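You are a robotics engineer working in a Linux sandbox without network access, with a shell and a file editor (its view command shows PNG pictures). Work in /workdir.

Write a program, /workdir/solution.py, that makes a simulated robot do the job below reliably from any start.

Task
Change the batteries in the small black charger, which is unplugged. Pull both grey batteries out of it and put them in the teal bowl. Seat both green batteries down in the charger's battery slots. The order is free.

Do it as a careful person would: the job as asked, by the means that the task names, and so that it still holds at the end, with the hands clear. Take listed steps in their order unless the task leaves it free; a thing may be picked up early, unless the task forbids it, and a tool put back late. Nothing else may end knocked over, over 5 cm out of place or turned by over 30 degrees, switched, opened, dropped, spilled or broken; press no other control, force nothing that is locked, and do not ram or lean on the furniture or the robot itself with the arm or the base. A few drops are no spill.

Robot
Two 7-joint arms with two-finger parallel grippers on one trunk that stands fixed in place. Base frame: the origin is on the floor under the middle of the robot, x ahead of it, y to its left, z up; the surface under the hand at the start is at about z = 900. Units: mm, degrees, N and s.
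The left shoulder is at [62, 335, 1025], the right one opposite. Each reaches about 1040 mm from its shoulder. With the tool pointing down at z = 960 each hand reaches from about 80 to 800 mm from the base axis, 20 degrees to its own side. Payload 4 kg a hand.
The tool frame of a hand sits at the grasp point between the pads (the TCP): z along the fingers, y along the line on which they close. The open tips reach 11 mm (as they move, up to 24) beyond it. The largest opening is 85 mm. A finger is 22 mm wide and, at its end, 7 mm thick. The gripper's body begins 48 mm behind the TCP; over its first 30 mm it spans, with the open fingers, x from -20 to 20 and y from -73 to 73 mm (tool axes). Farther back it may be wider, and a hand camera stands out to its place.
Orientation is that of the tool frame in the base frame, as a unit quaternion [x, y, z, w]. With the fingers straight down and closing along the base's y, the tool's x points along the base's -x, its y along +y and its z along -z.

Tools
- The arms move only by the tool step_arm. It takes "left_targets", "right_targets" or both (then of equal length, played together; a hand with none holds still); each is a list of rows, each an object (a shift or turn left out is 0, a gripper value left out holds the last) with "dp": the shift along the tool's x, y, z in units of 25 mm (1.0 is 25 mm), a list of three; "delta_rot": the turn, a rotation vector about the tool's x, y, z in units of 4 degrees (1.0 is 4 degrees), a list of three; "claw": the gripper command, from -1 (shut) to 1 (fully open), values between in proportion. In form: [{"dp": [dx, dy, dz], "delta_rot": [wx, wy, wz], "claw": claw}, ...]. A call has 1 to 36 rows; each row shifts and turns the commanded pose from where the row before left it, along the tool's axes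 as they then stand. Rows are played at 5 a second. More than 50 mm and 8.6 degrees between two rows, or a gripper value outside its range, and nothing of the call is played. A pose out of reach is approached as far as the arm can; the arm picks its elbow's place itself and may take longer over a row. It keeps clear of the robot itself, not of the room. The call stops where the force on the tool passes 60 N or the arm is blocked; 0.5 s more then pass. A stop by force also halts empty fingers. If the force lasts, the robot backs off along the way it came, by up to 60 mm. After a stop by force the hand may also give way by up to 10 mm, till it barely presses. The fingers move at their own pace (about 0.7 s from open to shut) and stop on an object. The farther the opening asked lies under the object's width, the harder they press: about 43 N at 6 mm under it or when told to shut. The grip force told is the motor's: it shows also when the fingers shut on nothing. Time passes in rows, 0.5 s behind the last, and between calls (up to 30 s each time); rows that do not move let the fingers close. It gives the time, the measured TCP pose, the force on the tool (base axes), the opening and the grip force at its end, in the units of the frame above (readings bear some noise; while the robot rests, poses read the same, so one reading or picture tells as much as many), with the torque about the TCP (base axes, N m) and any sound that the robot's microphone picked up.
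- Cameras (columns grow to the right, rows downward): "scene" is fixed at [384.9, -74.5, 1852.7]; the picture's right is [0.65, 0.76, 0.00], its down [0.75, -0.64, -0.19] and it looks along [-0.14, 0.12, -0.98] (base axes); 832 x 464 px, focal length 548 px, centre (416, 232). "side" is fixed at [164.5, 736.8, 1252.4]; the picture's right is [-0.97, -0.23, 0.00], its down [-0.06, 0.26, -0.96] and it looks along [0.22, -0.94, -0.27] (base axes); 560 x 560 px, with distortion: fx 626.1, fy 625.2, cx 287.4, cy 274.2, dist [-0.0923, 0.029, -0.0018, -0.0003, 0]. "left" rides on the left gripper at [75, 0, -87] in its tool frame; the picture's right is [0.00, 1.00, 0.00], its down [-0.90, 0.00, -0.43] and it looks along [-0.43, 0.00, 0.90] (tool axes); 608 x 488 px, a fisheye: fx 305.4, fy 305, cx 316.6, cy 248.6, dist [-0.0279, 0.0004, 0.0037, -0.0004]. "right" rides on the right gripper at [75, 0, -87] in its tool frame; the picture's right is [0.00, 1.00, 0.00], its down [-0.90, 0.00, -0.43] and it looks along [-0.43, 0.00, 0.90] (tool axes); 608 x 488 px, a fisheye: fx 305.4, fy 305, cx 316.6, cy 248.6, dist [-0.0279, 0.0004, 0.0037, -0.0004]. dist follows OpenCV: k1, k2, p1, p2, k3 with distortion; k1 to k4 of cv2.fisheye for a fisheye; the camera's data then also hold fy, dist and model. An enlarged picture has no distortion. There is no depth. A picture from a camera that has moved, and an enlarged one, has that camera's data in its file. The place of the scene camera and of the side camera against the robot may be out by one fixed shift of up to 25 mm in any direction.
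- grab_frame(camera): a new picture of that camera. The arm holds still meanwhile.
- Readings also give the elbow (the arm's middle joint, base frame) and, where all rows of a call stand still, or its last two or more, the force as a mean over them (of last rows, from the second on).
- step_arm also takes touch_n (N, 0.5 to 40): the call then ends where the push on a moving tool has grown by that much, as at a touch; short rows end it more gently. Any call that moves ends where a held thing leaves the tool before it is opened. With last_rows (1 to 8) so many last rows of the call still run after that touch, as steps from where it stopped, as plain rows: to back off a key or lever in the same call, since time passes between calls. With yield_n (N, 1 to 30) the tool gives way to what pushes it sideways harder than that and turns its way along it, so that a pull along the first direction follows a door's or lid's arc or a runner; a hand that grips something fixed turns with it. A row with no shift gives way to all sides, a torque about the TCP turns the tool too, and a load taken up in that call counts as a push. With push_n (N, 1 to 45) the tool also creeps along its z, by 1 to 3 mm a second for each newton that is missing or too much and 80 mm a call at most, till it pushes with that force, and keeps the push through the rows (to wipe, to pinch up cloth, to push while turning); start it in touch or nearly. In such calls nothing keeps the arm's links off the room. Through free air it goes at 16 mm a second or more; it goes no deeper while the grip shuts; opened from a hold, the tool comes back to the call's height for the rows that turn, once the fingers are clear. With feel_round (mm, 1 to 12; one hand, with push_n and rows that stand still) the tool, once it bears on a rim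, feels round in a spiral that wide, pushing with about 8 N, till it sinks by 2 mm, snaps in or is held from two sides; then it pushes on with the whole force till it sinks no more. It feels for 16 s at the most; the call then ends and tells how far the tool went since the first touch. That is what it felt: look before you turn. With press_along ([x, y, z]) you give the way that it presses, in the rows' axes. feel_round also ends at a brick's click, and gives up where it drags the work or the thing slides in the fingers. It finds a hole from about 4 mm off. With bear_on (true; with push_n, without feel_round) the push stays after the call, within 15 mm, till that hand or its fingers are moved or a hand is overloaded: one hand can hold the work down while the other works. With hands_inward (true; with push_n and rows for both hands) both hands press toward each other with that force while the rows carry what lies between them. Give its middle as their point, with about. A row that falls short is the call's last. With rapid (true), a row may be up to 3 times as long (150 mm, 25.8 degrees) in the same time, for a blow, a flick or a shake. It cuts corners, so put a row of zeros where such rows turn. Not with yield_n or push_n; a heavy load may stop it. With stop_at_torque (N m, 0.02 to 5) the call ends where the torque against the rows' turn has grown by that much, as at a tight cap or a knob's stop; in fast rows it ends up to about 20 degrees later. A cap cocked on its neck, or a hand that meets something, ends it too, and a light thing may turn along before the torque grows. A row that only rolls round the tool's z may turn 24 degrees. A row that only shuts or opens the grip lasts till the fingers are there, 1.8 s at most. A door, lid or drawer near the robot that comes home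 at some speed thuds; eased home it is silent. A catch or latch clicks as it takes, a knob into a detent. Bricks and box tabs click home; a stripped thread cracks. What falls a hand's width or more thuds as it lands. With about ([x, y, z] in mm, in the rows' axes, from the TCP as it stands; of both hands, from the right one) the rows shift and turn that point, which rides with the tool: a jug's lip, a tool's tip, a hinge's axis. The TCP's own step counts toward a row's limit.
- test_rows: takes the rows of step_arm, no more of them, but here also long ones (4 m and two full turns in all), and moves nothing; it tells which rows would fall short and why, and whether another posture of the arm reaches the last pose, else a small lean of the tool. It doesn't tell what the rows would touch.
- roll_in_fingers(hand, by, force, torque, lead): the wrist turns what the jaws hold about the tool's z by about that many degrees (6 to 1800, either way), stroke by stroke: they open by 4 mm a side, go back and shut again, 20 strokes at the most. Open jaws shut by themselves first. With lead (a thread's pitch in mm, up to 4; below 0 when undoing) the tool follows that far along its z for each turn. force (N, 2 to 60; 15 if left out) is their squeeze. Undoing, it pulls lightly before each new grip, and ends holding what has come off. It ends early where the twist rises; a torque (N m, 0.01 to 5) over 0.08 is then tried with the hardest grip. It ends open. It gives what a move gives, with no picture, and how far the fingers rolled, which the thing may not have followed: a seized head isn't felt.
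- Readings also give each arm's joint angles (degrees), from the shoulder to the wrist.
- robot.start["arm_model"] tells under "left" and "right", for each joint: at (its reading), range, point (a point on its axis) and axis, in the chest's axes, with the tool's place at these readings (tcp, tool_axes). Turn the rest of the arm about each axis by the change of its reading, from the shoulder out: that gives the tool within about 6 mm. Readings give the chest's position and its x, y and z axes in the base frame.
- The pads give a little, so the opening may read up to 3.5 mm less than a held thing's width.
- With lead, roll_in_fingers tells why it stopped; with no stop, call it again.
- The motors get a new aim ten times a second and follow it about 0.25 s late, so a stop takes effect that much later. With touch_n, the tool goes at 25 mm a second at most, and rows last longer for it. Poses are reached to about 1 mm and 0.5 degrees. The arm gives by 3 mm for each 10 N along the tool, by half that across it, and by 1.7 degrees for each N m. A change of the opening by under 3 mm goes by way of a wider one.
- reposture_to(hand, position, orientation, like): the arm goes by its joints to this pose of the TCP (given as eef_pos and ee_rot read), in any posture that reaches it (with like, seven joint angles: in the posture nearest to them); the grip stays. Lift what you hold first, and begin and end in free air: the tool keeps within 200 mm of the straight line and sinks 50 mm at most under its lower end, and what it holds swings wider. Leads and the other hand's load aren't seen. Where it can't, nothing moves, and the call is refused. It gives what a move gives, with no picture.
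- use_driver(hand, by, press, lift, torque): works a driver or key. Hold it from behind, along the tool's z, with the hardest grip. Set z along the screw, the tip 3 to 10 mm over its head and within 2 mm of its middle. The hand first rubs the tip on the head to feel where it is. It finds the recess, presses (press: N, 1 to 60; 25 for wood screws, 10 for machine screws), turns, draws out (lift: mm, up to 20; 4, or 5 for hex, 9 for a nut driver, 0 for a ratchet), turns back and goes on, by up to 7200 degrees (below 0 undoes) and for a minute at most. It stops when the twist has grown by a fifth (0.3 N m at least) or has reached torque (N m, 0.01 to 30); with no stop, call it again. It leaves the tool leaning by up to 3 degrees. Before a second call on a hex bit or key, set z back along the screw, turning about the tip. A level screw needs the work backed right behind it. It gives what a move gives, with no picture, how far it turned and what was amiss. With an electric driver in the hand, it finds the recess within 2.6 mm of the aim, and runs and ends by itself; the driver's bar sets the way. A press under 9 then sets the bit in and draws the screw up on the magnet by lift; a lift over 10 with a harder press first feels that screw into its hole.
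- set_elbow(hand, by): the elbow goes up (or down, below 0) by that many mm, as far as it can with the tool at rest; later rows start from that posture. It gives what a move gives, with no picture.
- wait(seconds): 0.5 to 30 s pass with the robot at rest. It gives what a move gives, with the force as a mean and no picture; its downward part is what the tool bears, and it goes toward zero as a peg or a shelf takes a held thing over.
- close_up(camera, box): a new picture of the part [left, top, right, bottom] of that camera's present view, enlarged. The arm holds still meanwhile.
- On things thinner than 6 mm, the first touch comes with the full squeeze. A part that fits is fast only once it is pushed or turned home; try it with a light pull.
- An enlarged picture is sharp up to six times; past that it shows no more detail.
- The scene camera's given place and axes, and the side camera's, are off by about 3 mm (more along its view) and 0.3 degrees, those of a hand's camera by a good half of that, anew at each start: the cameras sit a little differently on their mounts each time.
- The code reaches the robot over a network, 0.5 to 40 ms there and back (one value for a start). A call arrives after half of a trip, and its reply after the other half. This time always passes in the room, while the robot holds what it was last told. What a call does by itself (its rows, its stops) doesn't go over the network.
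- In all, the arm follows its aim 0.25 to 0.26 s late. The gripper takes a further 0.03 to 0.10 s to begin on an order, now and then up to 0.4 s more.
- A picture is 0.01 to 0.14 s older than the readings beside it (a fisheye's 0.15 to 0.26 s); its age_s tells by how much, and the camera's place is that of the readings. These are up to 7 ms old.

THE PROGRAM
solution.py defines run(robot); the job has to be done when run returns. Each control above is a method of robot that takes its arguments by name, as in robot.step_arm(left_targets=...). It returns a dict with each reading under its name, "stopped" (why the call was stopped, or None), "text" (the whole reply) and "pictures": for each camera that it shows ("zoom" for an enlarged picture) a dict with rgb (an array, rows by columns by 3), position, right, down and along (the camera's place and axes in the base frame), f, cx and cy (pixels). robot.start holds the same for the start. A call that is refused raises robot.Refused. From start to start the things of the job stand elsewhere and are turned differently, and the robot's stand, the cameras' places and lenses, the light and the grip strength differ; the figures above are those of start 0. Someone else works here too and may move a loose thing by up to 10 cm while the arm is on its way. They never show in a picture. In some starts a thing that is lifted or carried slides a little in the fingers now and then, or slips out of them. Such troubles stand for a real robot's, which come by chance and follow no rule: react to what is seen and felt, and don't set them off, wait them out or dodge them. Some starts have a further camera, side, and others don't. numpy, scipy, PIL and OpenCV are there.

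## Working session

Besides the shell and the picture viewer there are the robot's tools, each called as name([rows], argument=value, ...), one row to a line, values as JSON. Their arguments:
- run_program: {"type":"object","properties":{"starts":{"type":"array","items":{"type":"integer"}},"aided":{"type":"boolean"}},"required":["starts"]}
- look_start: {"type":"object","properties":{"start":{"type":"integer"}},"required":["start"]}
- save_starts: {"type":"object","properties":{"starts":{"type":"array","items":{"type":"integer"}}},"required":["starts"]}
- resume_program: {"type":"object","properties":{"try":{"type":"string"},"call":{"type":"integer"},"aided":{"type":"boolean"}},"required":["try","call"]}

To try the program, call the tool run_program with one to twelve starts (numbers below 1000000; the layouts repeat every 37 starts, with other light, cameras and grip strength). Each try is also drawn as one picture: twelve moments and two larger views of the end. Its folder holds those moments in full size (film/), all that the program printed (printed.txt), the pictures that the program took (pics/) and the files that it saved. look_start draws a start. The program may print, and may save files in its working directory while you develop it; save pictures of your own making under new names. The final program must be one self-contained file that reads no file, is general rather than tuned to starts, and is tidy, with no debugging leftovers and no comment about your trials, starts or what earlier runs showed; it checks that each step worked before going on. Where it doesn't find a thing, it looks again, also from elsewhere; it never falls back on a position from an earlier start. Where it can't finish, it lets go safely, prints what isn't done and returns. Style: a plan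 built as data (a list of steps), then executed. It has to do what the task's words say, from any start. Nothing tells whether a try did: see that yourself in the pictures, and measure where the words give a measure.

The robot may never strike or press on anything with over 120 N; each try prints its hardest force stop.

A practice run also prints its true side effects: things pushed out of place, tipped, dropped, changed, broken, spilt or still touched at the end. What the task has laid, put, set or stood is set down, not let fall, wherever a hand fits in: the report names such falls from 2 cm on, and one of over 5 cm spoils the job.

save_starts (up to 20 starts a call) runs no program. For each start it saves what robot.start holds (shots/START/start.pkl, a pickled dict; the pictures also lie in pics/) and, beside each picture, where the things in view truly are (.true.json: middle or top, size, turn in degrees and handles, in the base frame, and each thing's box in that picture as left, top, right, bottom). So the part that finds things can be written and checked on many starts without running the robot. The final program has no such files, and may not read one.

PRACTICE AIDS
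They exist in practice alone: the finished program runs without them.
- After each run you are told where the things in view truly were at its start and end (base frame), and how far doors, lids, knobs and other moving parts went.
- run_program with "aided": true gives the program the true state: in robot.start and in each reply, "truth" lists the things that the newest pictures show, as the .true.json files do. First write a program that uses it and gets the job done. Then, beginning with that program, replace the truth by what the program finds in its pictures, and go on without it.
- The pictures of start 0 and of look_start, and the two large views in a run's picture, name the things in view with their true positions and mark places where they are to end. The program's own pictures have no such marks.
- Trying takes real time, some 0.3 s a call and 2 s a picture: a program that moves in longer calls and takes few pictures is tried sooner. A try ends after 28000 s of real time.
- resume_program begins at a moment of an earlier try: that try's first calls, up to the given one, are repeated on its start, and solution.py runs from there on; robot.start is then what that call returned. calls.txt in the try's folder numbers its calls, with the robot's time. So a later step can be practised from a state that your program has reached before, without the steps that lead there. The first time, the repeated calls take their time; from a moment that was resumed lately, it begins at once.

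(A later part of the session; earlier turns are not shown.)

```bash
cd /workdir && cat src/job.py
```

```text
# ---------------------------------------------------------------- the counter

def seat(charger, slot):
    """The middle of a battery seated in the right (-1) or left (1) slot."""
    return charger.middle + slot * SLOT_OFFSET * np.cross(UP, charger.along)


def distance_to_box(points, middle, along, half_length, half_width):
    offsets = points[..., :2] - middle[:2]
    return np.hypot(np.maximum(abs(offsets @ along[:2]) - half_length, 0.0),
                    np.maximum(abs(offsets @ np.cross(UP, along)[:2]) - half_width, 0.0))


class Counter:
    """What a set of wide pictures shows on the counter. All that is not part of the job is taken to be tall."""

    GRID = Grid((180.0, -560.0), (900.0, 600.0), 2.0)

    def __init__(self, views):
        grid = self.GRID
        self.charger = spot_charger(views, grid)
        self.bowl = spot_bowl(views, grid)
        self.loose = [battery for kind in ("green", "grey") for battery in agreed(
            [one for view in views for one in spot_batteries(view, grid, kind, TABLE_Z + BATTERY_RADIUS)])]
        clutter, counter = clutter_in(views, grid, np.array([self.hidden_in(view) for view in views]))
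        self.from_clutter = grid.cell * (ndimage.distance_transform_edt(~clutter) - ndimage.distance_transform_edt(clutter))
        self.bare_around = grid.cell * ndimage.distance_transform_edt(counter)

    def low_things(self, points):
        """Each thing of the job, with the level distance from the points to it and the height of its top."""
        if self.charger is not None:
            body = self.charger.middle - 7.0 * self.charger.along
            yield self.charger, distance_to_box(points, body, self.charger.along, 43.0, 28.0) - 10.0, SEAT_Z + 9.0
        if self.bowl is not None:
            yield self.bowl, np.linalg.norm(points[..., :2] - self.bowl[:2], axis=-1) - BOWL_RADIUS, BOWL_RIM_Z
        for battery in self.loose:
            distance = distance_to_box(points, battery.middle, battery.plus, 18.0, 0.0) - BATTERY_RADIUS
            yield battery, distance, battery.middle[2] + BATTERY_RADIUS

    def hidden_in(self, view):
        """The cells that the things of the job cover or hide in this picture."""
        points, hidden = self.GRID.points(TABLE_Z), np.zeros(self.GRID.shape, bool)
        for height in (0.0, 14.0, 32.0, 41.0):
            on_the_way = points + (view.position - points) * height / (view.position[2] - TABLE_Z)
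            for _, distance, top in self.low_things(on_the_way):
                hidden |= (distance < 10.0) & (top >= TABLE_Z + height)
        return hidden

    def clearance(self, poses, opening, but=(), carrying=False):
        """The least gap between the hand in these poses and all things but the given ones."""
        spheres = hand_spheres(opening)
        if carrying:
            spheres = np.vstack([[(x, 0, 20, 9) for x in (-20, 0, 20)], spheres])
        points = np.array([pose.p + spheres[:, :3] @ pose.R.T for pose in poses])
        gaps = [(points[..., 2] - TABLE_Z - spheres[:, 3])[:, spheres[:, 2] < -10.0]]
        clutter = (self, self.from_clutter[self.GRID.index(points)], CLUTTER_TOP)
        for thing, distance, top in (clutter, *self.low_things(points)):
            if not any(thing is other for other in but):
                above = points[..., 2] - top
                outside = np.hypot(np.maximum(distance, 0.0), np.maximum(above, 0.0))
                gaps.append(outside + np.minimum(np.maximum(distance, above), 0.0) - spheres[:, 3])
        return float(min(gap.min() for gap in gaps))

    def under(self, point):
        """The charger or the bowl, if a battery at this place lies in or on it."""
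        return next((thing for thing, distance, _ in self.low_things(point)
                     if not isinstance(thing, Battery) and distance < 0.0), None)

    def forget(self, battery):
        self.loose = [other for other in self.loose if other is not battery]

    def free_places(self, near):
        """Places with bare counter all round, the nearest first."""
        points = self.GRID.points(TABLE_Z + BATTERY_RADIUS)[::10, ::10]
        free = self.bare_around[::10, ::10] > 60.0
        for _, distance, _ in self.low_things(points):
            free &= distance > 55.0
        return sorted(points[free], key=lambda point: level_distance(point, near))


# ---------------------------------------------------------------- choosing how to go about a thing

Way = namedtuple("Way", "cost hand pose detail")
Grip = namedtuple("Grip", "opening width hold")   # before and after shutting; no hold for a grip that only shifts


def tightness(gap):
    return 3.0 * max(0.0, 14.0 - gap)


def cheapest(ways, purpose):
    way = min(ways, key=lambda one: one.cost, default=None)
    if way is None:
        raise Setback(f"no hand reaches {purpose}")
    return way


def holding(middle, R, hold):
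    """The hand's pose in this attitude that puts the held battery's middle at this place."""
    return Pose(middle - R @ hold.middle, R)


def grips_on(battery):
    """Poses that take a lying battery, each with its grip and how awkward it is."""
    yaw, floor = bearing(battery.plus), battery.middle[2] - BATTERY_RADIUS
    for end, pitch, roll in itertools.product((180.0, 0.0), (0, 8, -8, 15, -15, 30, -30, 45, -45), (0, 6, -6)):
        R = attitude(yaw + end, pitch, roll)
        hold = Hold(np.array([GRIP_OFFSET * np.cos(np.radians(pitch)), 0.0, 0.0]), float(pitch))
        rise = floor + 3.6 - 0.1 * abs(pitch) - (holding(battery.middle, R, hold).p[2] - tips_below(R, 2.0 * BATTERY_RADIUS + 6.0))
        hold.middle[2] = rise / -R[2, 2]
        useful = abs(pitch) <= 15 and (battery.kind == "grey" or (end == 180.0 and pitch >= -8))
        yield holding(battery.middle, R, hold), Grip(26.0, 2.0 * BATTERY_RADIUS, hold if useful else None), abs(pitch) + 2 * abs(roll)
    for side, pitch in itertools.product((90.0, -90.0), (0, 12, -12, 24, -24, 36)):
        R = attitude(yaw + side, pitch)
        over_axis = tips_below(R, BATTERY_LENGTH) + 2.0 - BATTERY_RADIUS
        pose = Pose(battery.middle + R[:, 2] * over_axis / R[2, 2], R)
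        yield pose, Grip(BATTERY_LENGTH + 16.0, BATTERY_LENGTH, None), 10 + abs(pitch)


def laying_pose(charger, slot, hold, roll):
    """The hand's pose with the battery's plus end on the slot's floor, a little short of its contact."""
    level = holding(seat(charger, slot), attitude(bearing(charger.along), hold.pitch, roll), hold)
    return shifted(tipped_up(level, charger, slot, LAYING_TILT), LAYING_GAP * charger.along)


def tipped_up(pose, charger, slot, degrees):
    foot = seat(charger, slot) - BATTERY_LENGTH / 2.0 * charger.along - BATTERY_RADIUS * UP
    return swung(pose, foot, np.cross(charger.along, UP), degrees)


def pulling_poses(charger, slot, pitch, lean):
    """The hand's pose on a seated battery, and the pose after it has rocked outward over the rim."""
    R = attitude(bearing(charger.along), pitch, -slot * lean)
    on = holding(seat(charger, slot), R, Hold(np.array([0.0, 0.0, TIP - 3.5]), pitch))
    return on, rocked(on, charger, slot)


def rocked(pose, charger, slot):
    rim = charger.middle + slot * RIM_OFFSET * np.cross(UP, charger.along) - 4.0 * UP
    return swung(pose, rim, -slot * charger.along, ROCKING)


# ---------------------------------------------------------------- the job

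class Job:
    def __init__(self, robot):
        self.hands = [Hand(robot, side) for side in ("left", "right")]
        self.hand = None          # the hand at work
        self.grip = None          # its grip on a battery, if it has one
        self.counter = None
        self.stale = True
        self.surveys = 0
        self.slots = {-1: "grey", 1: "grey"}

    # Getting about

    def use(self, hand):
        if self.hand is not None and self.hand is not hand:
            self.park(self.hand)
        self.hand = hand

    def park(self, hand):
        outward = OUTWARD[hand.side]
        self.travel(Pose(np.array([270.0, 420.0 * outward, 1150.0]), attitude(50.0 * outward)), 0.0, hand)

    def travel(self, goal, opening=None, hand=None):
        """Up, across and down to the goal, no higher than the things on the way ask."""
        hand = hand or self.hand
        start, widest = hand.aim, max(hand.width, opening or 0.0)
        for height in [*np.arange(min(start.p[2], goal.p[2]), SAFE_Z, 10.0), SAFE_Z]:
            up, over = (raised(pose, max(0.0, height - pose.p[2])) for pose in (start, goal))
            across = [up, *hand.route([over], 15.0, up)]
            if self.counter is not None and self.counter.clearance(across, widest, carrying=bool(self.grip)) >= 12.0:
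                break
        goals = [up] * bool(up.p[2] > start.p[2]) + [over] + [goal] * bool(over.p[2] > goal.p[2])
        hand.move(*goals, stride=25.0 if self.grip else 40.0, opening=opening, rest=2)
        self.check_grip()

    def holds(self):
        return self.hand.width > self.grip.width - 3.6

    def check_grip(self):
        if self.grip is not None and not (self.holds() and self.hand.width < self.grip.width + 2.5):
            raise Setback("there is no battery between the fingers")

    def vantage(self, hand, point, height, yaw, ahead):
        """A pose with the camera `height` above the point, which lies `ahead` of it toward the fingers."""
        R = attitude(yaw)
        pose = Pose(point + height * UP - ahead * heading(yaw) - R @ LENS_AT, R)
        while self.counter.clearance([hand.leaned_to_reach(pose)], 26.0, carrying=True) < 12.0:
            pose = raised(pose, 10.0)
        return hand.leaned_to_reach(pose)

    def hover(self, point, height, ahead, yaw=None):
        """Bring the camera over a point, turned as near to `yaw` (or to its present turn) as the wrist allows."""
        hand = self.hand
        yaw = yaw_and_lean(hand.aim.R)[0] if yaw is None else yaw
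        middle = hand.middle_yaw(Pose(point, FINGERS_DOWN))
        self.travel(self.vantage(hand, point, height, middle + np.clip(wrap(yaw - middle), -152.0, 152.0), ahead))

    def nearer_hand(self, point):
        def distance(hand):
            return level_distance(SHOULDER[hand.side], point) - (120.0 if hand is self.hand else 0.0)
        return min(self.hands, key=distance)

    # Finding things

    def survey(self):
        """Look over the whole counter with both hands, each time from somewhat different places."""
        shift = SURVEY_SHIFTS[self.surveys % len(SURVEY_SHIFTS)]
        if not self.surveys:
            for hand in sorted(self.hands, key=lambda one: -one.pose.p[1] * OUTWARD[one.side]):
                self.park(hand)
        self.surveys += 1
        views = []
        for hand in sorted(self.hands, key=lambda one: one is not self.hand):
            self.use(hand)
            for x, y, yaw in SURVEY_POSES[hand.side]:
                self.travel(Pose(np.array([x, y, 1130.0]) + shift, attitude(yaw, -8.0)), 0.0)
                views.append(hand.look())
        known, self.counter = self.counter, Counter(views)
        for name in ("charger", "bowl"):
            if getattr(self.counter, name) is None:
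                raise Setback(f"the {name} is not to be seen")
        if known is not None and known.charger is not None:
            middle, along = self.counter.charger
            self.counter.charger = Charger(middle, along if along @ known.charger.along > 0 else -along)
        self.stale = False

    def see_charger(self, view=None):
        """Fix the charger's place from where the hand is. Tell how far it is from where it was thought to be."""
        known = self.counter.charger
        view = view or self.hand.look_closely(known.middle - 15.0 * known.along, 58.0)
        marks = spot_marks(view, marks_of(known)[1], 32.0, known.along)
        if marks is None:
            return np.inf
        self.counter.charger = charger_at(marks)
        return max(level_distance(seat(known, slot), seat(self.counter.charger, slot)) for slot in (-1, 1))

    def find_charger(self):
        """Look for the charger in a wide ring round its last place."""
        near, along = marks_of(self.counter.charger)[1], self.counter.charger.along
        self.hover(near, 215.0, 20.0, bearing(along))
        known = any(hand.calibrated for hand in self.hands)
        marks = spot_marks(self.hand.look_closely(near, 150.0), near, 150.0, along if known else None)
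        if marks is None:
            self.stale = True
            raise Setback("the charger is not where it was")
        self.counter.charger = charger_at(marks)

    def face_charger(self):
        """Hover over the charger and return a close picture of it, by which its place has been fixed."""
        for _ in range(3):
            charger = self.counter.charger
            self.hover(marks_of(charger)[1], 165.0, 20.0, bearing(charger.along))
            view = self.hand.look_closely(charger.middle - 15.0 * charger.along, 62.0)
            moved = self.see_charger(view)
            if moved < 12.0:
                return view
            if moved == np.inf:
                self.find_charger()
        raise Setback("the charger does not stay in sight")

    def calibrate(self, hand):
        """Learn how this hand's camera sits by looking at the plus signs from several sides."""
        self.use(hand)
        if hand.calibrated:
            return
        self.find_charger()
        sightings = []
        for turned, height, ahead in ((0.0, 205.0, 40.0), (0.0, 150.0, 35.0), (90.0, 165.0, 5.0), (180.0, 165.0, -5.0)):
            near = marks_of(self.counter.charger)[1]
            self.hover(near, height, ahead, bearing(self.counter.charger.along) + turned * OUTWARD[hand.side])
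            view = hand.look_closely(near, 50.0)
            marks = spot_marks(view, near, 30.0, self.counter.charger.along)
            if marks is not None:
                sightings.append((view, marks))
        mount, misfit = fit_mount(sightings) if len(sightings) >= 3 else (None, np.inf)
        if misfit > 1.3:
            raise Setback(f"the {hand.side} camera's pictures of the charger do not agree")
        hand.mount, hand.calibrated = mount, True

    def see_bowl(self):
        """Fix the bowl's place from where the hand is. Return the picture, or None if it does not show the bowl."""
        view = self.hand.look()
        bowl = spot_bowl([view], Grid.around(self.counter.bowl, 190.0, 1.5))
        if bowl is None:
            return None
        self.counter.bowl = bowl
        return view

    def find_bowl(self):
        self.hover(self.counter.bowl, 240.0, 20.0)
        if self.see_bowl() is None:
            self.stale = True
            raise Setback("the bowl is not where it was")

    def count_greys(self):
        self.use(self.nearer_hand(self.counter.bowl))
        self.find_bowl()
        self.hover(self.counter.bowl, 200.0, 10.0)
        area = greys_in_bowl(self.hand.look_closely(self.counter.bowl, 75.0), self.counter.bowl)
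        return int(area > 0.55) + int(area > 1.5)
< truncated lines 306-339 >
...e_grip(self, battery, hands):
        """The best grip that serves what comes next; where there is no room for it, one to shift the battery."""
        ways = []
        for hand, (pose, grip, awkwardness) in itertools.product(hands, grips_on(battery)):
            approach = [pose, backed(pose, 20.0), backed(pose, 40.0)]
            if not all(map(hand.can_reach, approach)):
                continue
            onward = grip.hold is not None and self.reaches_goal(hand, battery.kind, grip.hold)
            cost = 0.3 * awkwardness + (0.0 if onward else 25.0) + (0.0 if hand is self.hand else 3.0)
            cost += tightness(self.counter.clearance(approach, grip.opening, but=(battery, self.counter.under(battery.middle))))
            ways.append(Way(cost, hand, pose, grip if onward else grip._replace(hold=None)))
        return cheapest(ways, f"the {battery.kind} battery")

    def reaches_goal(self, hand, kind, hold):
        if kind == "grey":
            return any(True for _ in self.ways_into_bowl(hand, hold, 0))
        return all(hand.can_reach(laying_pose(self.counter.charger, slot, hold, -5.0 * slot)) for slot in (-1, 1))

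    def pick_up(self, kind):
        """Take a loose battery in a grip fit for its goal, first shifting it to open ground if it lies hemmed in."""
        for _ in range(3):
            battery = self.find_battery(kind)
            way = self.choose_grip(battery, self.hands)
            if kind == "green" and way.detail.hold is not None:
                self.calibrate(way.hand)
            self.use(way.hand)
            self.take(battery, way)
            if self.grip.hold is not None:
                return
            self.set_down(battery)
        raise Setback(f"the {kind} battery cannot be brought into a good grip")

    def take(self, battery, way):
        hand, grip = self.hand, way.detail
        self.travel(backed(way.pose, 38.0), grip.opening)
        seen = self.see_battery(battery, 15.0, battery.plus)
        if seen is None or level_distance(seen.middle, battery.middle) > 10.0 or abs(seen.plus @ battery.plus) < 0.97:
            raise Setback(f"the {battery.kind} battery has moved")
        twist = wrap(2.0 * (bearing(seen.plus) - bearing(battery.plus))) / 2.0
        pose = swung(shifted(way.pose, seen.middle - battery.middle), seen.middle, UP, twist)
        hand.settle(backed(pose, 38.0))
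        touched = hand.move(shifted(hand.aim, pose.p - hand.pose.p), stride=5.0, rest=1, touch=4.0)
        if touched and np.linalg.norm(hand.pose.p - pose.p) > 3.0:
            raise Setback("the hand met something on its way to the battery")
        if grip.hold is not None:
            grip.hold.middle[2] += (pose.p - hand.pose.p) @ pose.R[:, 2]
        hand.grip(0.0)
        self.grip = grip
        self.counter.forget(seen)
        hand.move(backed(hand.aim, 25.0), stride=8.0, rest=1)
        self.check_grip()

    def set_down(self, battery=None):
        """Lay what the hand holds on a free part of the counter."""
        hand = self.hand
        R = hand.aim.R if self.grip.hold is None else attitude(yaw_and_lean(hand.aim.R)[0], self.grip.hold.pitch)
        offset = (tips_below(R, self.grip.width) + 2.5 - BATTERY_RADIUS) / R[2, 2] * R[:, 2]
        for place in self.counter.free_places(hand.pose.p):
            pose = Pose(place + offset, R)
            roomy = self.counter.from_clutter[Counter.GRID.index(place)] > 125.0
            if roomy and hand.can_reach(pose) and self.counter.clearance([pose], self.grip.opening) > 14.0:
                break
        else:
            raise Setback("there is no free place for the battery")
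        self.travel(raised(pose, 16.0))
        hand.feel(-24.0 * UP, 3.0)
        self.release()
        if battery is not None:
            self.counter.loose.insert(0, battery._replace(middle=place))

    def release(self):
        self.grip = None
        self.hand.let_go()
        self.hand.move(backed(self.hand.aim, 24.0), stride=6.0)

    # The bowl

    def ways_into_bowl(self, hand, hold, side):
        """Poses that lay the held battery on the bowl's floor, to one side of its middle."""
        for yaw in range(-180, 180, 15):
            spot = self.counter.bowl + BATTERY_RADIUS * UP + side * 12.0 * heading(yaw + 90.0)
            upright = holding(spot, attitude(yaw, hold.pitch), hold)
            pose = holding(spot, hand.leaned_to_reach(raised(upright, 85.0)).R, hold)
            lean = np.degrees(np.arccos(-pose.R[2, 2]))
            if lean < 27.0 and hand.can_reach(pose) and hand.can_reach(raised(pose, 70.0)):
                gap = self.counter.clearance([pose, raised(pose, 40.0)], 20.0, but=(self.counter.bowl, *self.counter.loose))
                turning = abs(wrap(yaw - bearing(self.counter.charger.along)))
                yield Way(tightness(gap - 8.0) + 0.3 * angle_between(pose.R, upright.R) + 0.04 * turning, hand, pose, None)

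    def put_in_bowl(self, side):
        hand = self.hand
        for _ in range(4):
            known = self.counter.bowl
            pose = cheapest(self.ways_into_bowl(hand, self.grip.hold, side), "the bowl").pose
            self.travel(raised(pose, 62.0))
            if self.see_bowl() is None:
                self.find_bowl()
            if level_distance(known, self.counter.bowl) < 8.0:
                break
        else:
            raise Setback("the bowl does not stay in its place")
        pose = shifted(pose, self.counter.bowl - known)
        if hand.move(raised(pose, 55.0), raised(pose, 20.0), stride=5.0, touch=4.0):
            raise Setback("the hand met something on its way into the bowl")
        hand.feel(-26.0 * UP, 3.0)
        self.check_grip()
        self.release()
        hand.move(raised(hand.aim, 30.0))

    # The charger

    def choose_pull(self, slots, kind):
        ways = []
        for hand, slot, pitch in itertools.product(self.hands, slots, (0.0, -5.0, -10.0, -15.0, -20.0)):
            lean = 7.0 if self.slots[-slot] else -5.0
            on, out = pulling_poses(self.counter.charger, slot, pitch, lean)
            hold = Hold(np.array([0.0, 0.0, TIP - 3.5]), pitch)
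            if all(map(hand.can_reach, (on, raised(on, 30.0), raised(out, 25.0)))) and self.reaches_goal(hand, kind, hold):
                cost = tightness(self.counter.clearance([on, out], 16.0, but=(self.counter.charger,))) - 0.5 * pitch
                if kind == "grey":
                    cost += cheapest(self.ways_into_bowl(hand, hold, 0), "the bowl").cost
                ways.append(Way(cost + (0.0 if hand is self.hand else 2.0), hand, on, (slot, lean, hold)))
        return cheapest(ways, "the charger")

    def pull(self, slots, kind):
        """Pull the battery out of one of these slots. One finger bears on the rim and so holds the charger down."""
        way = self.choose_pull(slots, kind)
        hand, (slot, lean, hold) = way.hand, way.detail
        self.calibrate(hand)
        self.face_charger()
        self.travel(raised(pulling_poses(self.counter.charger, slot, hold.pitch, lean)[0], 18.0), 16.0)
        if self.see_charger() > 5.0:
            raise Setback("the charger has moved")
        charger = self.counter.charger
        on = pulling_poses(charger, slot, hold.pitch, lean)[0]
        hand.settle(raised(on, 18.0))
        hand.feel(-25.0 * UP, 4.0)
        if hand.pose.p[2] - on.p[2] > 4.0:
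            raise Setback("the fingers did not get down beside the battery")
        hand.grip(0.0)
        if hand.width < 5.0:
            self.slots[slot] = None
            raise Setback("the slot is empty")
        self.grip = Grip(16.0, 2.0 * BATTERY_RADIUS, hold)
        pressed = raised(hand.aim, -3.0)
        hand.move(pressed, rest=1)
        hand.move(rocked(pressed, charger, slot), stride=2.0)
        hand.move(raised(hand.aim, 22.0), stride=6.0, rest=2)
        self.check_grip()
        self.slots[slot] = None
        self.see_charger()
        return slot

    def lay_in(self, slot):
        """Lay the green battery in the slot, plus end first, so that its flat end rests on the spring."""
        hand = self.hand
        roll = -5.0 * slot if self.slots[-slot] else 0.0
        for height in (48.0, 16.0):
            for _ in range(3):
                goal = raised(laying_pose(self.counter.charger, slot, self.grip.hold, roll), height)
                self.travel(goal) if height > 20.0 else hand.move(goal, stride=10.0, rest=2)
                view = hand.look_closely(hand.pose.p + hand.pose.R @ [18.0, 0.0, 30.0], 60.0)
                moved = self.see_charger(view)
                if moved < 6.0:
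                    break
                if height < 20.0:
                    raise Setback("the charger has moved")
                if moved == np.inf:
                    self.find_charger()
            hold = spot_held(view, self.grip.hold)
            if hold is None:
                raise Setback("the battery does not lie well between the fingers")
            self.grip = self.grip._replace(hold=hold)
        charger = self.counter.charger
        pose = laying_pose(charger, slot, self.grip.hold, roll)
        hand.settle(raised(pose, 16.0))
        hand.feel(-22.0 * UP, 3.0)
        self.check_grip()
        if hand.pose.p[2] - pose.p[2] > 3.5:
            raise Setback("the battery did not get down into the slot")
        eased = raised(hand.aim, 0.7)
        home = shifted(eased, -(LAYING_GAP + 0.5) * charger.along)
        hand.move(eased, home, raised(home, -0.7), stride=2.0, rest=1)
        self.slots[slot] = "green"
        self.release()

    def press(self, point, force):
        """Press on a battery with the shut fingertips; tell how far its top stands above that of a seated one."""
        hand, along = self.hand, self.counter.charger.along
        for pitch in (0.0, -5.0, -10.0, -15.0, -20.0):
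            R = attitude(bearing(along), pitch)
            tips = point + BATTERY_RADIUS * UP + (4.0 * along if pitch else 0.0)
            pose = Pose(np.append((tips - TIP * R[:, 2])[:2], tips[2] + tips_below(R, 0.0) + 0.3), R)
            if hand.can_reach(raised(pose, 15.0)):
                break
        hand.move(raised(pose, 11.0), stride=20.0, opening=0.0, rest=3 if hand.width > 1.0 else 0)
        hand.feel(-(15.0 + 1.5 * force) * UP, force)
        proud = hand.pose.p[2] - pose.p[2]
        hand.move(raised(hand.aim, 10.0), stride=10.0)
        return proud

    def green_in(self, slot, view):
        charger = self.counter.charger
        found = spot_batteries(view, Grid.around(charger.middle, 50.0, 0.4), "green", SEAT_Z, -charger.along)
        return next((one for one in found if slot * (one.middle - charger.middle) @ np.cross(UP, charger.along) > 0), None)

    def press_home(self, slot):
        """Press the flat end down its spring, and feel at both ends that the battery is down."""
        battery = self.green_in(slot, self.face_charger())
        if battery is None:
            raise Setback("the green battery is not in its slot")
        charger = self.counter.charger
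        across = np.cross(UP, charger.along)
        aside = (battery.middle - seat(charger, slot)) @ across
        middle = seat(charger, slot) + aside * across
        flat_end = self.press(middle + 8.0 * charger.along, 13.0)
        plus_end = self.press(middle - 13.0 * charger.along, 6.0)
        print("DBG press", round(aside, 1), round(flat_end, 1), round(plus_end, 1))
        if max(flat_end, plus_end) > 1.5 or abs(aside) > 4.0:
            raise Setback("the green battery is not down in its slot")
        self.slots[slot] = "seated"

    # Steps

    def remove_grey(self, keep):
        """Bring a grey battery from the charger to the bowl, unless only `keep` are left in it."""
        slots = [slot for slot, content in self.slots.items() if content == "grey"]
        if len(slots) > keep:
            self.pull(slots, "grey")
            self.put_in_bowl(-1 if keep else 1)

    def gather_greys(self):
        """See that both grey batteries are in the bowl, and fetch any that is not."""
        for _ in range(3):
            count = self.count_greys()
            if count == 2:
                return
            self.pick_up("grey")
            self.put_in_bowl(1 if count else -1)
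        raise Setback("the bowl does not hold both grey batteries")

    def fill_slot(self, slot):
        if self.slots[slot] == "seated":
            return
        if self.slots[slot] == "grey":
            raise Setback("the slot still holds a grey battery")
        if self.slots[slot] == "green":
            self.pull([slot], "green")
        else:
            self.pick_up("green")
        self.lay_in(slot)
        self.press_home(slot)

    def inspect(self):
        """Look once more at the charger and into the bowl."""
        view = self.face_charger()
        for slot in self.slots:
            battery = self.green_in(slot, view)
            if battery is None or level_distance(battery.middle, seat(self.counter.charger, slot)) > 6.0:
                raise Setback("a green battery is not in its slot")
        if self.count_greys() < 2:
            raise Setback("the bowl does not hold both grey batteries")

    def withdraw(self):
        if self.hand is not None:
            self.park(self.hand)

    def recover(self):
        """After a setback: lay down what is still held, and get clear."""
        hand = self.hand
        if self.grip is not None:
            self.stale = True
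            if not self.holds():
                self.grip = None
        hand.move(backed(hand.aim, 30.0), stride=8.0)


Step = namedtuple("Step", "aim action arguments")

PLAN = [
    Step("pull the first grey battery out and put it in the bowl", Job.remove_grey, (1,)),
    Step("pull the second grey battery out and put it in the bowl", Job.remove_grey, (0,)),
    Step("see both grey batteries in the bowl", Job.gather_greys, ()),
    Step("seat a green battery in the left slot", Job.fill_slot, (1,)),
    Step("seat a green battery in the right slot", Job.fill_slot, (-1,)),
    Step("check the charger and the bowl", Job.inspect, ()),
    Step("take the hands away", Job.withdraw, ()),
]


def carry_out(job, step, troubles):
    """Try a step until it works; return the last trouble if it never does."""
    for _ in range(TRIES):
        try:
            if job.grip is not None:
                job.set_down()
            if job.stale and step.action is not Job.withdraw:
                job.survey()
            step.action(job, *step.arguments)
            return None
        except troubles as error:
            trouble = error
            print(f"{step.aim}: {trouble}")
        try:
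            job.recover()
        except troubles as error:
            print(f"getting clear: {error}")
    return trouble


def run(robot):
    job = Job(robot)
    for step in PLAN:
        trouble = carry_out(job, step, (Setback, robot.Refused))
        if trouble is not None:
            print(f"Not done: {step.aim} ({trouble}).")
```

```bash
cd /workdir && sed -n 300,345p src/job.py; cat src/vision.py
```

```text
    def count_greys(self):
        self.use(self.nearer_hand(self.counter.bowl))
        self.find_bowl()
        self.hover(self.counter.bowl, 200.0, 10.0)
        area = greys_in_bowl(self.hand.look_closely(self.counter.bowl, 75.0), self.counter.bowl)
        return int(area > 0.55) + int(area > 1.5)

    def see_battery(self, known, radius, plus=None):
        """The battery as a close picture shows it within `radius` of its last place, or None."""
        view = self.hand.look_closely(known.middle, radius + 35.0)
        found = spot_batteries(view, Grid.around(known.middle, radius + 35.0, 0.5), known.kind, known.middle[2], plus)
        found = [one for one in found if self.counter.under(one.middle) is self.counter.under(known.middle)]
        battery = min(found, key=lambda one: level_distance(one.middle, known.middle), default=None)
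        if battery is not None:
            self.counter.forget(known)
            self.counter.loose.append(battery)
        return battery

    def find_battery(self, kind):
        """A battery of this kind that lies about, as seen from close above."""
        def wanted(battery):
            return battery.kind == kind and self.counter.under(battery.middle) is None

        known = next(filter(wanted, self.counter.loose), None)
        if known is None:
            self.stale = True
            raise Setback(f"no loose {kind} battery is to be seen")
        self.use(self.nearer_hand(known.middle))
        for height, radius in ((170.0, 25.0), (240.0, 115.0), (170.0, 25.0)):
            self.hover(known.middle, height, 10.0)
            battery = self.see_battery(known, radius)
            if battery is not None and radius < 50.0:
                return battery
            known = battery or known
        self.counter.forget(known)
        raise Setback(f"the {kind} battery is not where it was")

    # Picking up and setting down

    def choose_grip(self, battery, hands):
        """The best grip that serves what comes next; where there is no room for it, one to shift the battery."""
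        ways = []
        for hand, (pose, grip, awkwardness) in itertools.product(hands, grips_on(battery)):
            approach = [pose, backed(pose, 20.0), backed(pose, 40.0)]
            if not all(map(hand.can_reach, approach)):
                continue


# ---------------------------------------------------------------- seeing

Charger = namedtuple("Charger", "middle along")      # the middle of the seats; the way from plus to springs
Battery = namedtuple("Battery", "kind middle plus")  # plus: the way to the silver cap (either end if grey)
Hold = namedtuple("Hold", "middle pitch")            # a battery between the fingers, in the tool's axes
Colours = namedtuple("Colours", "light bare green teal dark neutral")


def colours(view):
    """Sort a picture's pixels by their colour against that of the bare counter."""
    rgb = cv2.GaussianBlur(view.rgb.astype(np.float32), (0, 0), 0.8) + 3.0
    sample = rgb[::4, ::4].reshape(-1, 3)
    sample = sample[sample.min(axis=1) > 0.62 * sample.max(axis=1)]
    brightness = sample.sum(axis=1)
    rgb /= np.median(sample[brightness > 0.8 * np.percentile(brightness, 96)], axis=0)
    r, g, b = np.moveaxis(rgb, -1, 0)
    light, spread = rgb.mean(axis=2), rgb.max(axis=2) / rgb.min(axis=2)
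    edges = cv2.dilate(ndimage.gaussian_gradient_magnitude(light, 1.0), np.ones((3, 3))) > 0.022
    patterned = edges & (cv2.erode(light, np.ones((11, 11))) > 0.4)
    masks = ((light > 0.55) & (spread < 1.17) & ~patterned, (g > 1.2 * r) & (g > 1.24 * b),
             (g > 1.7 * r) & (b > 1.6 * r) & (b > 0.8 * g), (light < 0.58) & (spread < 1.35), spread < 1.25)
    return Colours(light, *(mask.astype(np.float32) for mask in masks))


def in_clear_view(view, points):
    """Which points a wide picture shows steeply enough and past the shut fingers."""
    c = view.picture
    across, down = np.moveaxis((view.project(points) - [c["cx"], c["cy"]]) / c["f"], -1, 0)
    sight = points - view.position
    steep = -sight[..., 2] > 0.45 * np.linalg.norm(sight, axis=-1)
    inside = view.sample(np.ones(view.rgb.shape[:2], np.float32), points) > 0.99
    return steep & inside & (np.hypot(across, down) < 0.95) & (down < np.where(abs(across) < 0.16, 0.05, 0.24))


def vote(views, grid, colour, z, hidden=None):
    """For each cell, the share of the wide pictures that show it in this colour; NaN where none shows it."""
    points = grid.points(z)
    seen = np.array([in_clear_view(view, points) for view in views])
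    if hidden is not None:
        seen &= ~hidden
    shown = np.array([view.sample(getattr(view.colours, colour), points) for view in views])
    return np.where(seen.any(axis=0), (shown * seen).sum(axis=0) / np.maximum(seen.sum(axis=0), 1), np.nan)


def opened(mask, grid, size):
    return cv2.morphologyEx(mask.astype(np.uint8), cv2.MORPH_OPEN, grid.disc(size)) > 0


def closed(mask, grid, size):
    return cv2.morphologyEx(mask.astype(np.uint8), cv2.MORPH_CLOSE, grid.disc(size)) > 0


def patches(mask, grid, z, least_area):
    """Each patch of a mask as its middle, long axis, length, width and the share of that box it fills."""
    labels, _ = ndimage.label(mask)
    for label, box in enumerate(ndimage.find_objects(labels), 1):
        points = grid.place(np.argwhere(labels[box] == label) + [box[0].start, box[1].start])
        area = len(points) * grid.cell ** 2
        if area >= least_area:
            variances, axes = np.linalg.eigh(np.cov(points.T))
            width, length = np.sqrt(12.0 * np.maximum(variances, 0.01))
            yield np.append(points.mean(axis=0), z), np.append(axes[:, 1], 0.0), length, width, area / (length * width)


def spot_charger(views, grid):
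    """Roughly where the charger is: the dark patch that is nearest to it in size."""
    dark = opened(closed(vote(views, grid, "dark", DECK_Z) > 0.5, grid, 12.0), grid, 44.0)
    found = [(abs(length - CHARGER_SIZE[0]) + abs(width - CHARGER_SIZE[1]), middle, axis)
             for middle, axis, length, width, _ in patches(dark, grid, SEAT_Z, 3500.0)]
    misfit, middle, axis = min(found, key=lambda one: one[0], default=(np.inf, None, None))
    return Charger(middle, axis if axis[0] > 0 else -axis) if misfit < 70.0 else None


def spot_bowl(views, grid):
    """The middle of a round rim of the bowl's size with teal just inside it and none just outside."""
    points = grid.points(BOWL_RIM_Z)
    best = np.zeros(grid.shape)
    for view in views:
        teal = view.sample(view.colours.teal, points) > 0.5
        other = (view.sample(view.colours.light, points) > 0.3) & ~teal
        votes = np.zeros(grid.shape)
        for degrees in range(0, 360, 10):
            inside, outside = (np.rint(-heading(degrees)[:2] * (BOWL_RADIUS + step) / grid.cell).astype(int)
                               for step in (-5.0, 5.0))
            votes += np.roll(teal, inside, (0, 1)) & np.roll(other, outside, (0, 1))
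        best = np.maximum(best, ndimage.gaussian_filter(votes / 36.0, 2.0 / grid.cell))
    if best.max() < 0.42:
        return None
    return np.append(grid.place(np.unravel_index(best.argmax(), best.shape)), BOWL_FLOOR_Z)


def spot_batteries(view, grid, kind, z, plus=None):
    """The batteries of one kind that the picture shows with their axes at height z; `plus` if that way is known."""
    seen = view.colours
    mask = view.sample(seen.green if kind == "green" else seen.dark * (seen.light < 0.45), grid.points(z)) > 0.5
    mask = opened(closed(mask, grid, 4.0), grid, 8.0)
    full_length = np.ptp(SLEEVE) if kind == "green" else BATTERY_LENGTH
    found = []
    for middle, axis, length, width, fill in patches(mask, grid, z, 300.0):
        sight = (view.position - middle) / (view.position[2] - z)
        end_face = 2.0 * BATTERY_RADIUS * abs(sight @ axis)
        if not (-7.0 < length - full_length < 7.0 + end_face and 10.0 < width < 23.0 and fill > 0.85):
            continue
        if kind == "green":
            axis = axis * (cap_side(view, middle, axis * length / 2.0) if plus is None else np.sign(axis @ plus))
            parallax = 0.8 * BATTERY_RADIUS * max(sight @ axis, 0.0)
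            middle = middle + axis * (parallax - SLEEVE.mean())
        found.append(Battery(kind, middle, axis))
    return found


def cap_side(view, middle, half_sleeve):
    """At which end of a green sleeve (1 or -1) the silver cap sits: it has a glint, which a shadow has not."""
    axis = unit(half_sleeve)
    across = np.cross(UP, axis) * np.linspace(-7.0, 7.0, 57)[None, :, None]

    def glint(end):
        along = end * (half_sleeve + axis * np.linspace(1.0, 4.0, 13)[:, None, None])
        light = view.sample(view.colours.light, middle + along + across).mean(axis=0)
        flanks = np.maximum(np.minimum.accumulate(light), np.minimum.accumulate(light[::-1])[::-1])
        return (light - flanks).max() / (light.mean() + 0.2)

    return max((1.0, -1.0), key=glint)


def agreed(sightings):
    """The batteries that at least two wide pictures show in the same place, the best attested first."""
    found = []
    while sightings:
        groups = [[other for other in sightings if np.linalg.norm(other.middle - one.middle) < 13.0
                   and abs(other.plus @ one.plus) > 0.94] for one in sightings]
        group = max(groups, key=len)
        if len(group) < 2:
            break
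        found.append(group[0]._replace(middle=np.mean([one.middle for one in group], axis=0)))
        sightings = [one for one in sightings if not any(one is member for member in group)]
    return found


def spot_held(view, hold):
    """How a green battery really lies between the fingers, from the two ends of its sleeve."""
    def changed(shift, depth, pitch):
        return Hold(hold.middle + [shift, 0.0, depth], hold.pitch + pitch)

    def ridge(lie, distances):
        axis, down = turn([0, 1, 0], -lie.pitch)[:, [0, 2]].T
        return view.tool.p + (lie.middle + np.outer(distances, axis) - BATTERY_RADIUS * down) @ view.tool.R.T

    distances = np.arange(-45.0, 40.0, 0.2)
    band = ridge(hold, distances)[:, None] + np.outer(np.linspace(-3.0, 3.0, 7), view.tool.R[:, 1])
    green = ndimage.binary_closing(view.sample(view.colours.green, band).mean(axis=1) > 0.4, np.ones(40))
    runs, count = ndimage.label(green)
    if not count:
        return None
    seen = view.project(ridge(hold, distances[runs == np.bincount(runs)[1:].argmax() + 1][[0, -1]]))

    def misfits(change):
        return np.append(view.project(ridge(changed(*change), SLEEVE)) - seen, change / [4.0, 1.5, 2.0])

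    change = least_squares(misfits, np.zeros(3)).x
    return changed(*change) if abs(change[2]) < 20.0 else None


def greys_in_bowl(view, bowl):
    """How many batteries' worth of grey covers the bowl's floor; their flanks mirror the bowl and do not count."""
    grid = Grid.around(bowl, 44.0, 1.0)
    points = grid.points(BOWL_FLOOR_Z + BATTERY_RADIUS)
    grey = view.sample(view.colours.neutral, points) > 0.5
    grey = opened(grey & (np.linalg.norm((points - bowl)[..., :2], axis=-1) < 43.0), grid, 7.0)
    return grey.sum() / (1.5 * BATTERY_RADIUS * BATTERY_LENGTH)


def plus_marks(degrees, cell):
    """A drawing of the charger's row of three plus signs."""
    half = int((MARK_SPACING + 7.0) / cell)
    offsets = np.indices((2 * half + 1, 2 * half + 1)) * cell - half * cell
    along, across = np.tensordot(turn(UP, -degrees)[:2, :2], offsets, 1)
    across_mark = abs(across - MARK_SPACING * np.clip(np.rint(across / MARK_SPACING), -1, 1))
    near, far = np.minimum(abs(along), across_mark), np.maximum(abs(along), across_mark)
    drawing = np.clip(1.0 - (near - 0.35) / 0.7, 0, 1) * np.clip(1.0 - (far - 2.3) / 0.7, 0, 1)
    around = (abs(along) < 4.5) & (abs(across) < MARK_SPACING + 6.0)
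    kernel = (drawing - drawing[around].mean()) * around
    return (kernel / np.linalg.norm(kernel)).astype(np.float32), around.astype(np.float32)


def spot_marks(view, near, radius, facing=None):
    """The three plus signs on the charger's deck, from right to left as one looks from them to the slots.

    `facing` is roughly the way to the slots, if that is known.
    """
    grid = Grid.around(near, radius, 0.6)
    light = np.log(view.sample(view.colours.light, grid.points(DECK_Z)) + 0.08)
    light = cv2.morphologyEx(light, cv2.MORPH_TOPHAT, grid.disc(5.0))
    best = (0.0, 0, None)
    for degrees in range(0, 180, 6):
        kernel, around = plus_marks(degrees, grid.cell)
        energy = cv2.filter2D(light ** 2, -1, around) - cv2.filter2D(light, -1, around) ** 2 / around.sum()
        match = cv2.filter2D(light, -1, kernel) / np.sqrt(np.maximum(energy, 0.0) + 0.3)
        if match.max() > best[0]:
            best = (match.max(), degrees, np.unravel_index(match.argmax(), match.shape))
    if best[0] < 0.62:
        return None
    middle, along = np.append(grid.place(best[2]), DECK_Z), heading(best[1])
    if facing is None:
        facing = max(along, -along, key=lambda way: deck_side(view, middle, way))
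    along = along * np.sign(along @ facing)
    return np.array([centre_of_mark(view, middle + k * MARK_SPACING * np.cross(UP, along)) for k in (-1, 0, 1)])


def deck_side(view, marks, along):
    """How well the charger's body fits if it runs this way from the marks: bare counter lies past its short end."""
    points = (marks - along * np.linspace(27.0, 45.0, 7)[:, None, None]
              + np.cross(UP, along) * np.linspace(-30.0, 30.0, 13)[None, :, None])
    return float(np.minimum(view.sample(view.colours.light, points), 0.8).mean())


def centre_of_mark(view, near):
    for _ in range(2):
        points = Grid.around(near, 4.2, 0.15).points(DECK_Z)
        light = view.sample(view.colours.light, points)
        weight = np.maximum(light - 0.65 * np.median(light) - 0.35 * light.max(), 0.0) + 1e-9
        near = (points * weight[..., None]).sum(axis=(0, 1)) / weight.sum()
    return near


def charger_at(marks):
    along = np.cross(unit(marks[2] - marks[0]), UP)
    return Charger(marks.mean(axis=0) + MARKS_TO_SEATS * along + (SEAT_Z - DECK_Z) * UP, along)


def marks_of(charger):
    middle = charger.middle - MARKS_TO_SEATS * charger.along - (SEAT_Z - DECK_Z) * UP
    return middle + MARK_SPACING * np.outer([-1, 0, 1], np.cross(UP, charger.along))


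def fit_mount(sightings):
    """How the camera sits on the hand, from the marks as seen in several attitudes; and the misfit in mm."""
    pixels = [view.project(marks) for view, marks in sightings]
    first = charger_at(sightings[0][1])

    def misfits(values):
        marks = marks_of(Charger(first.middle + [*values[6:8], 0.0], turn(UP, values[8]) @ first.along))
        views = [View(view.picture, view.tool, values[:6]) for view, _ in sightings]
        errors = [(view.project(marks) - seen) * np.linalg.norm(marks[1] - view.position) / view.picture["f"]
                  for view, seen in zip(views, pixels)]
        shift = values[:3] @ sightings[0][0].tool.R.T @ views[0].axes
        return np.concatenate([np.ravel(errors), 0.4 * shift / [1.7, 1.7, 4.5], 0.4 * values[3:6] / 0.2])

    fit = least_squares(misfits, np.zeros(9))
    return fit.x[:6], float(np.abs(fit.fun[:-6]).max())


def clutter_in(views, grid, hidden):
    """The cells on which something stands, and those that are bare.

    Stains, thin leads and the floor before the counter's edge do not count as clutter.
    """
    bare, bare_above = (vote(views, grid, "bare", z, hidden) for z in (TABLE_Z, TABLE_Z + 25.0))
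    counter = opened(bare > 0.5, grid, 12.0)
    past_edge = np.cumsum(counter, axis=0) > 0
    return opened(closed((bare <= 0.5) & (bare_above <= 0.5) & past_edge, grid, 10.0), grid, 26.0), counter
```

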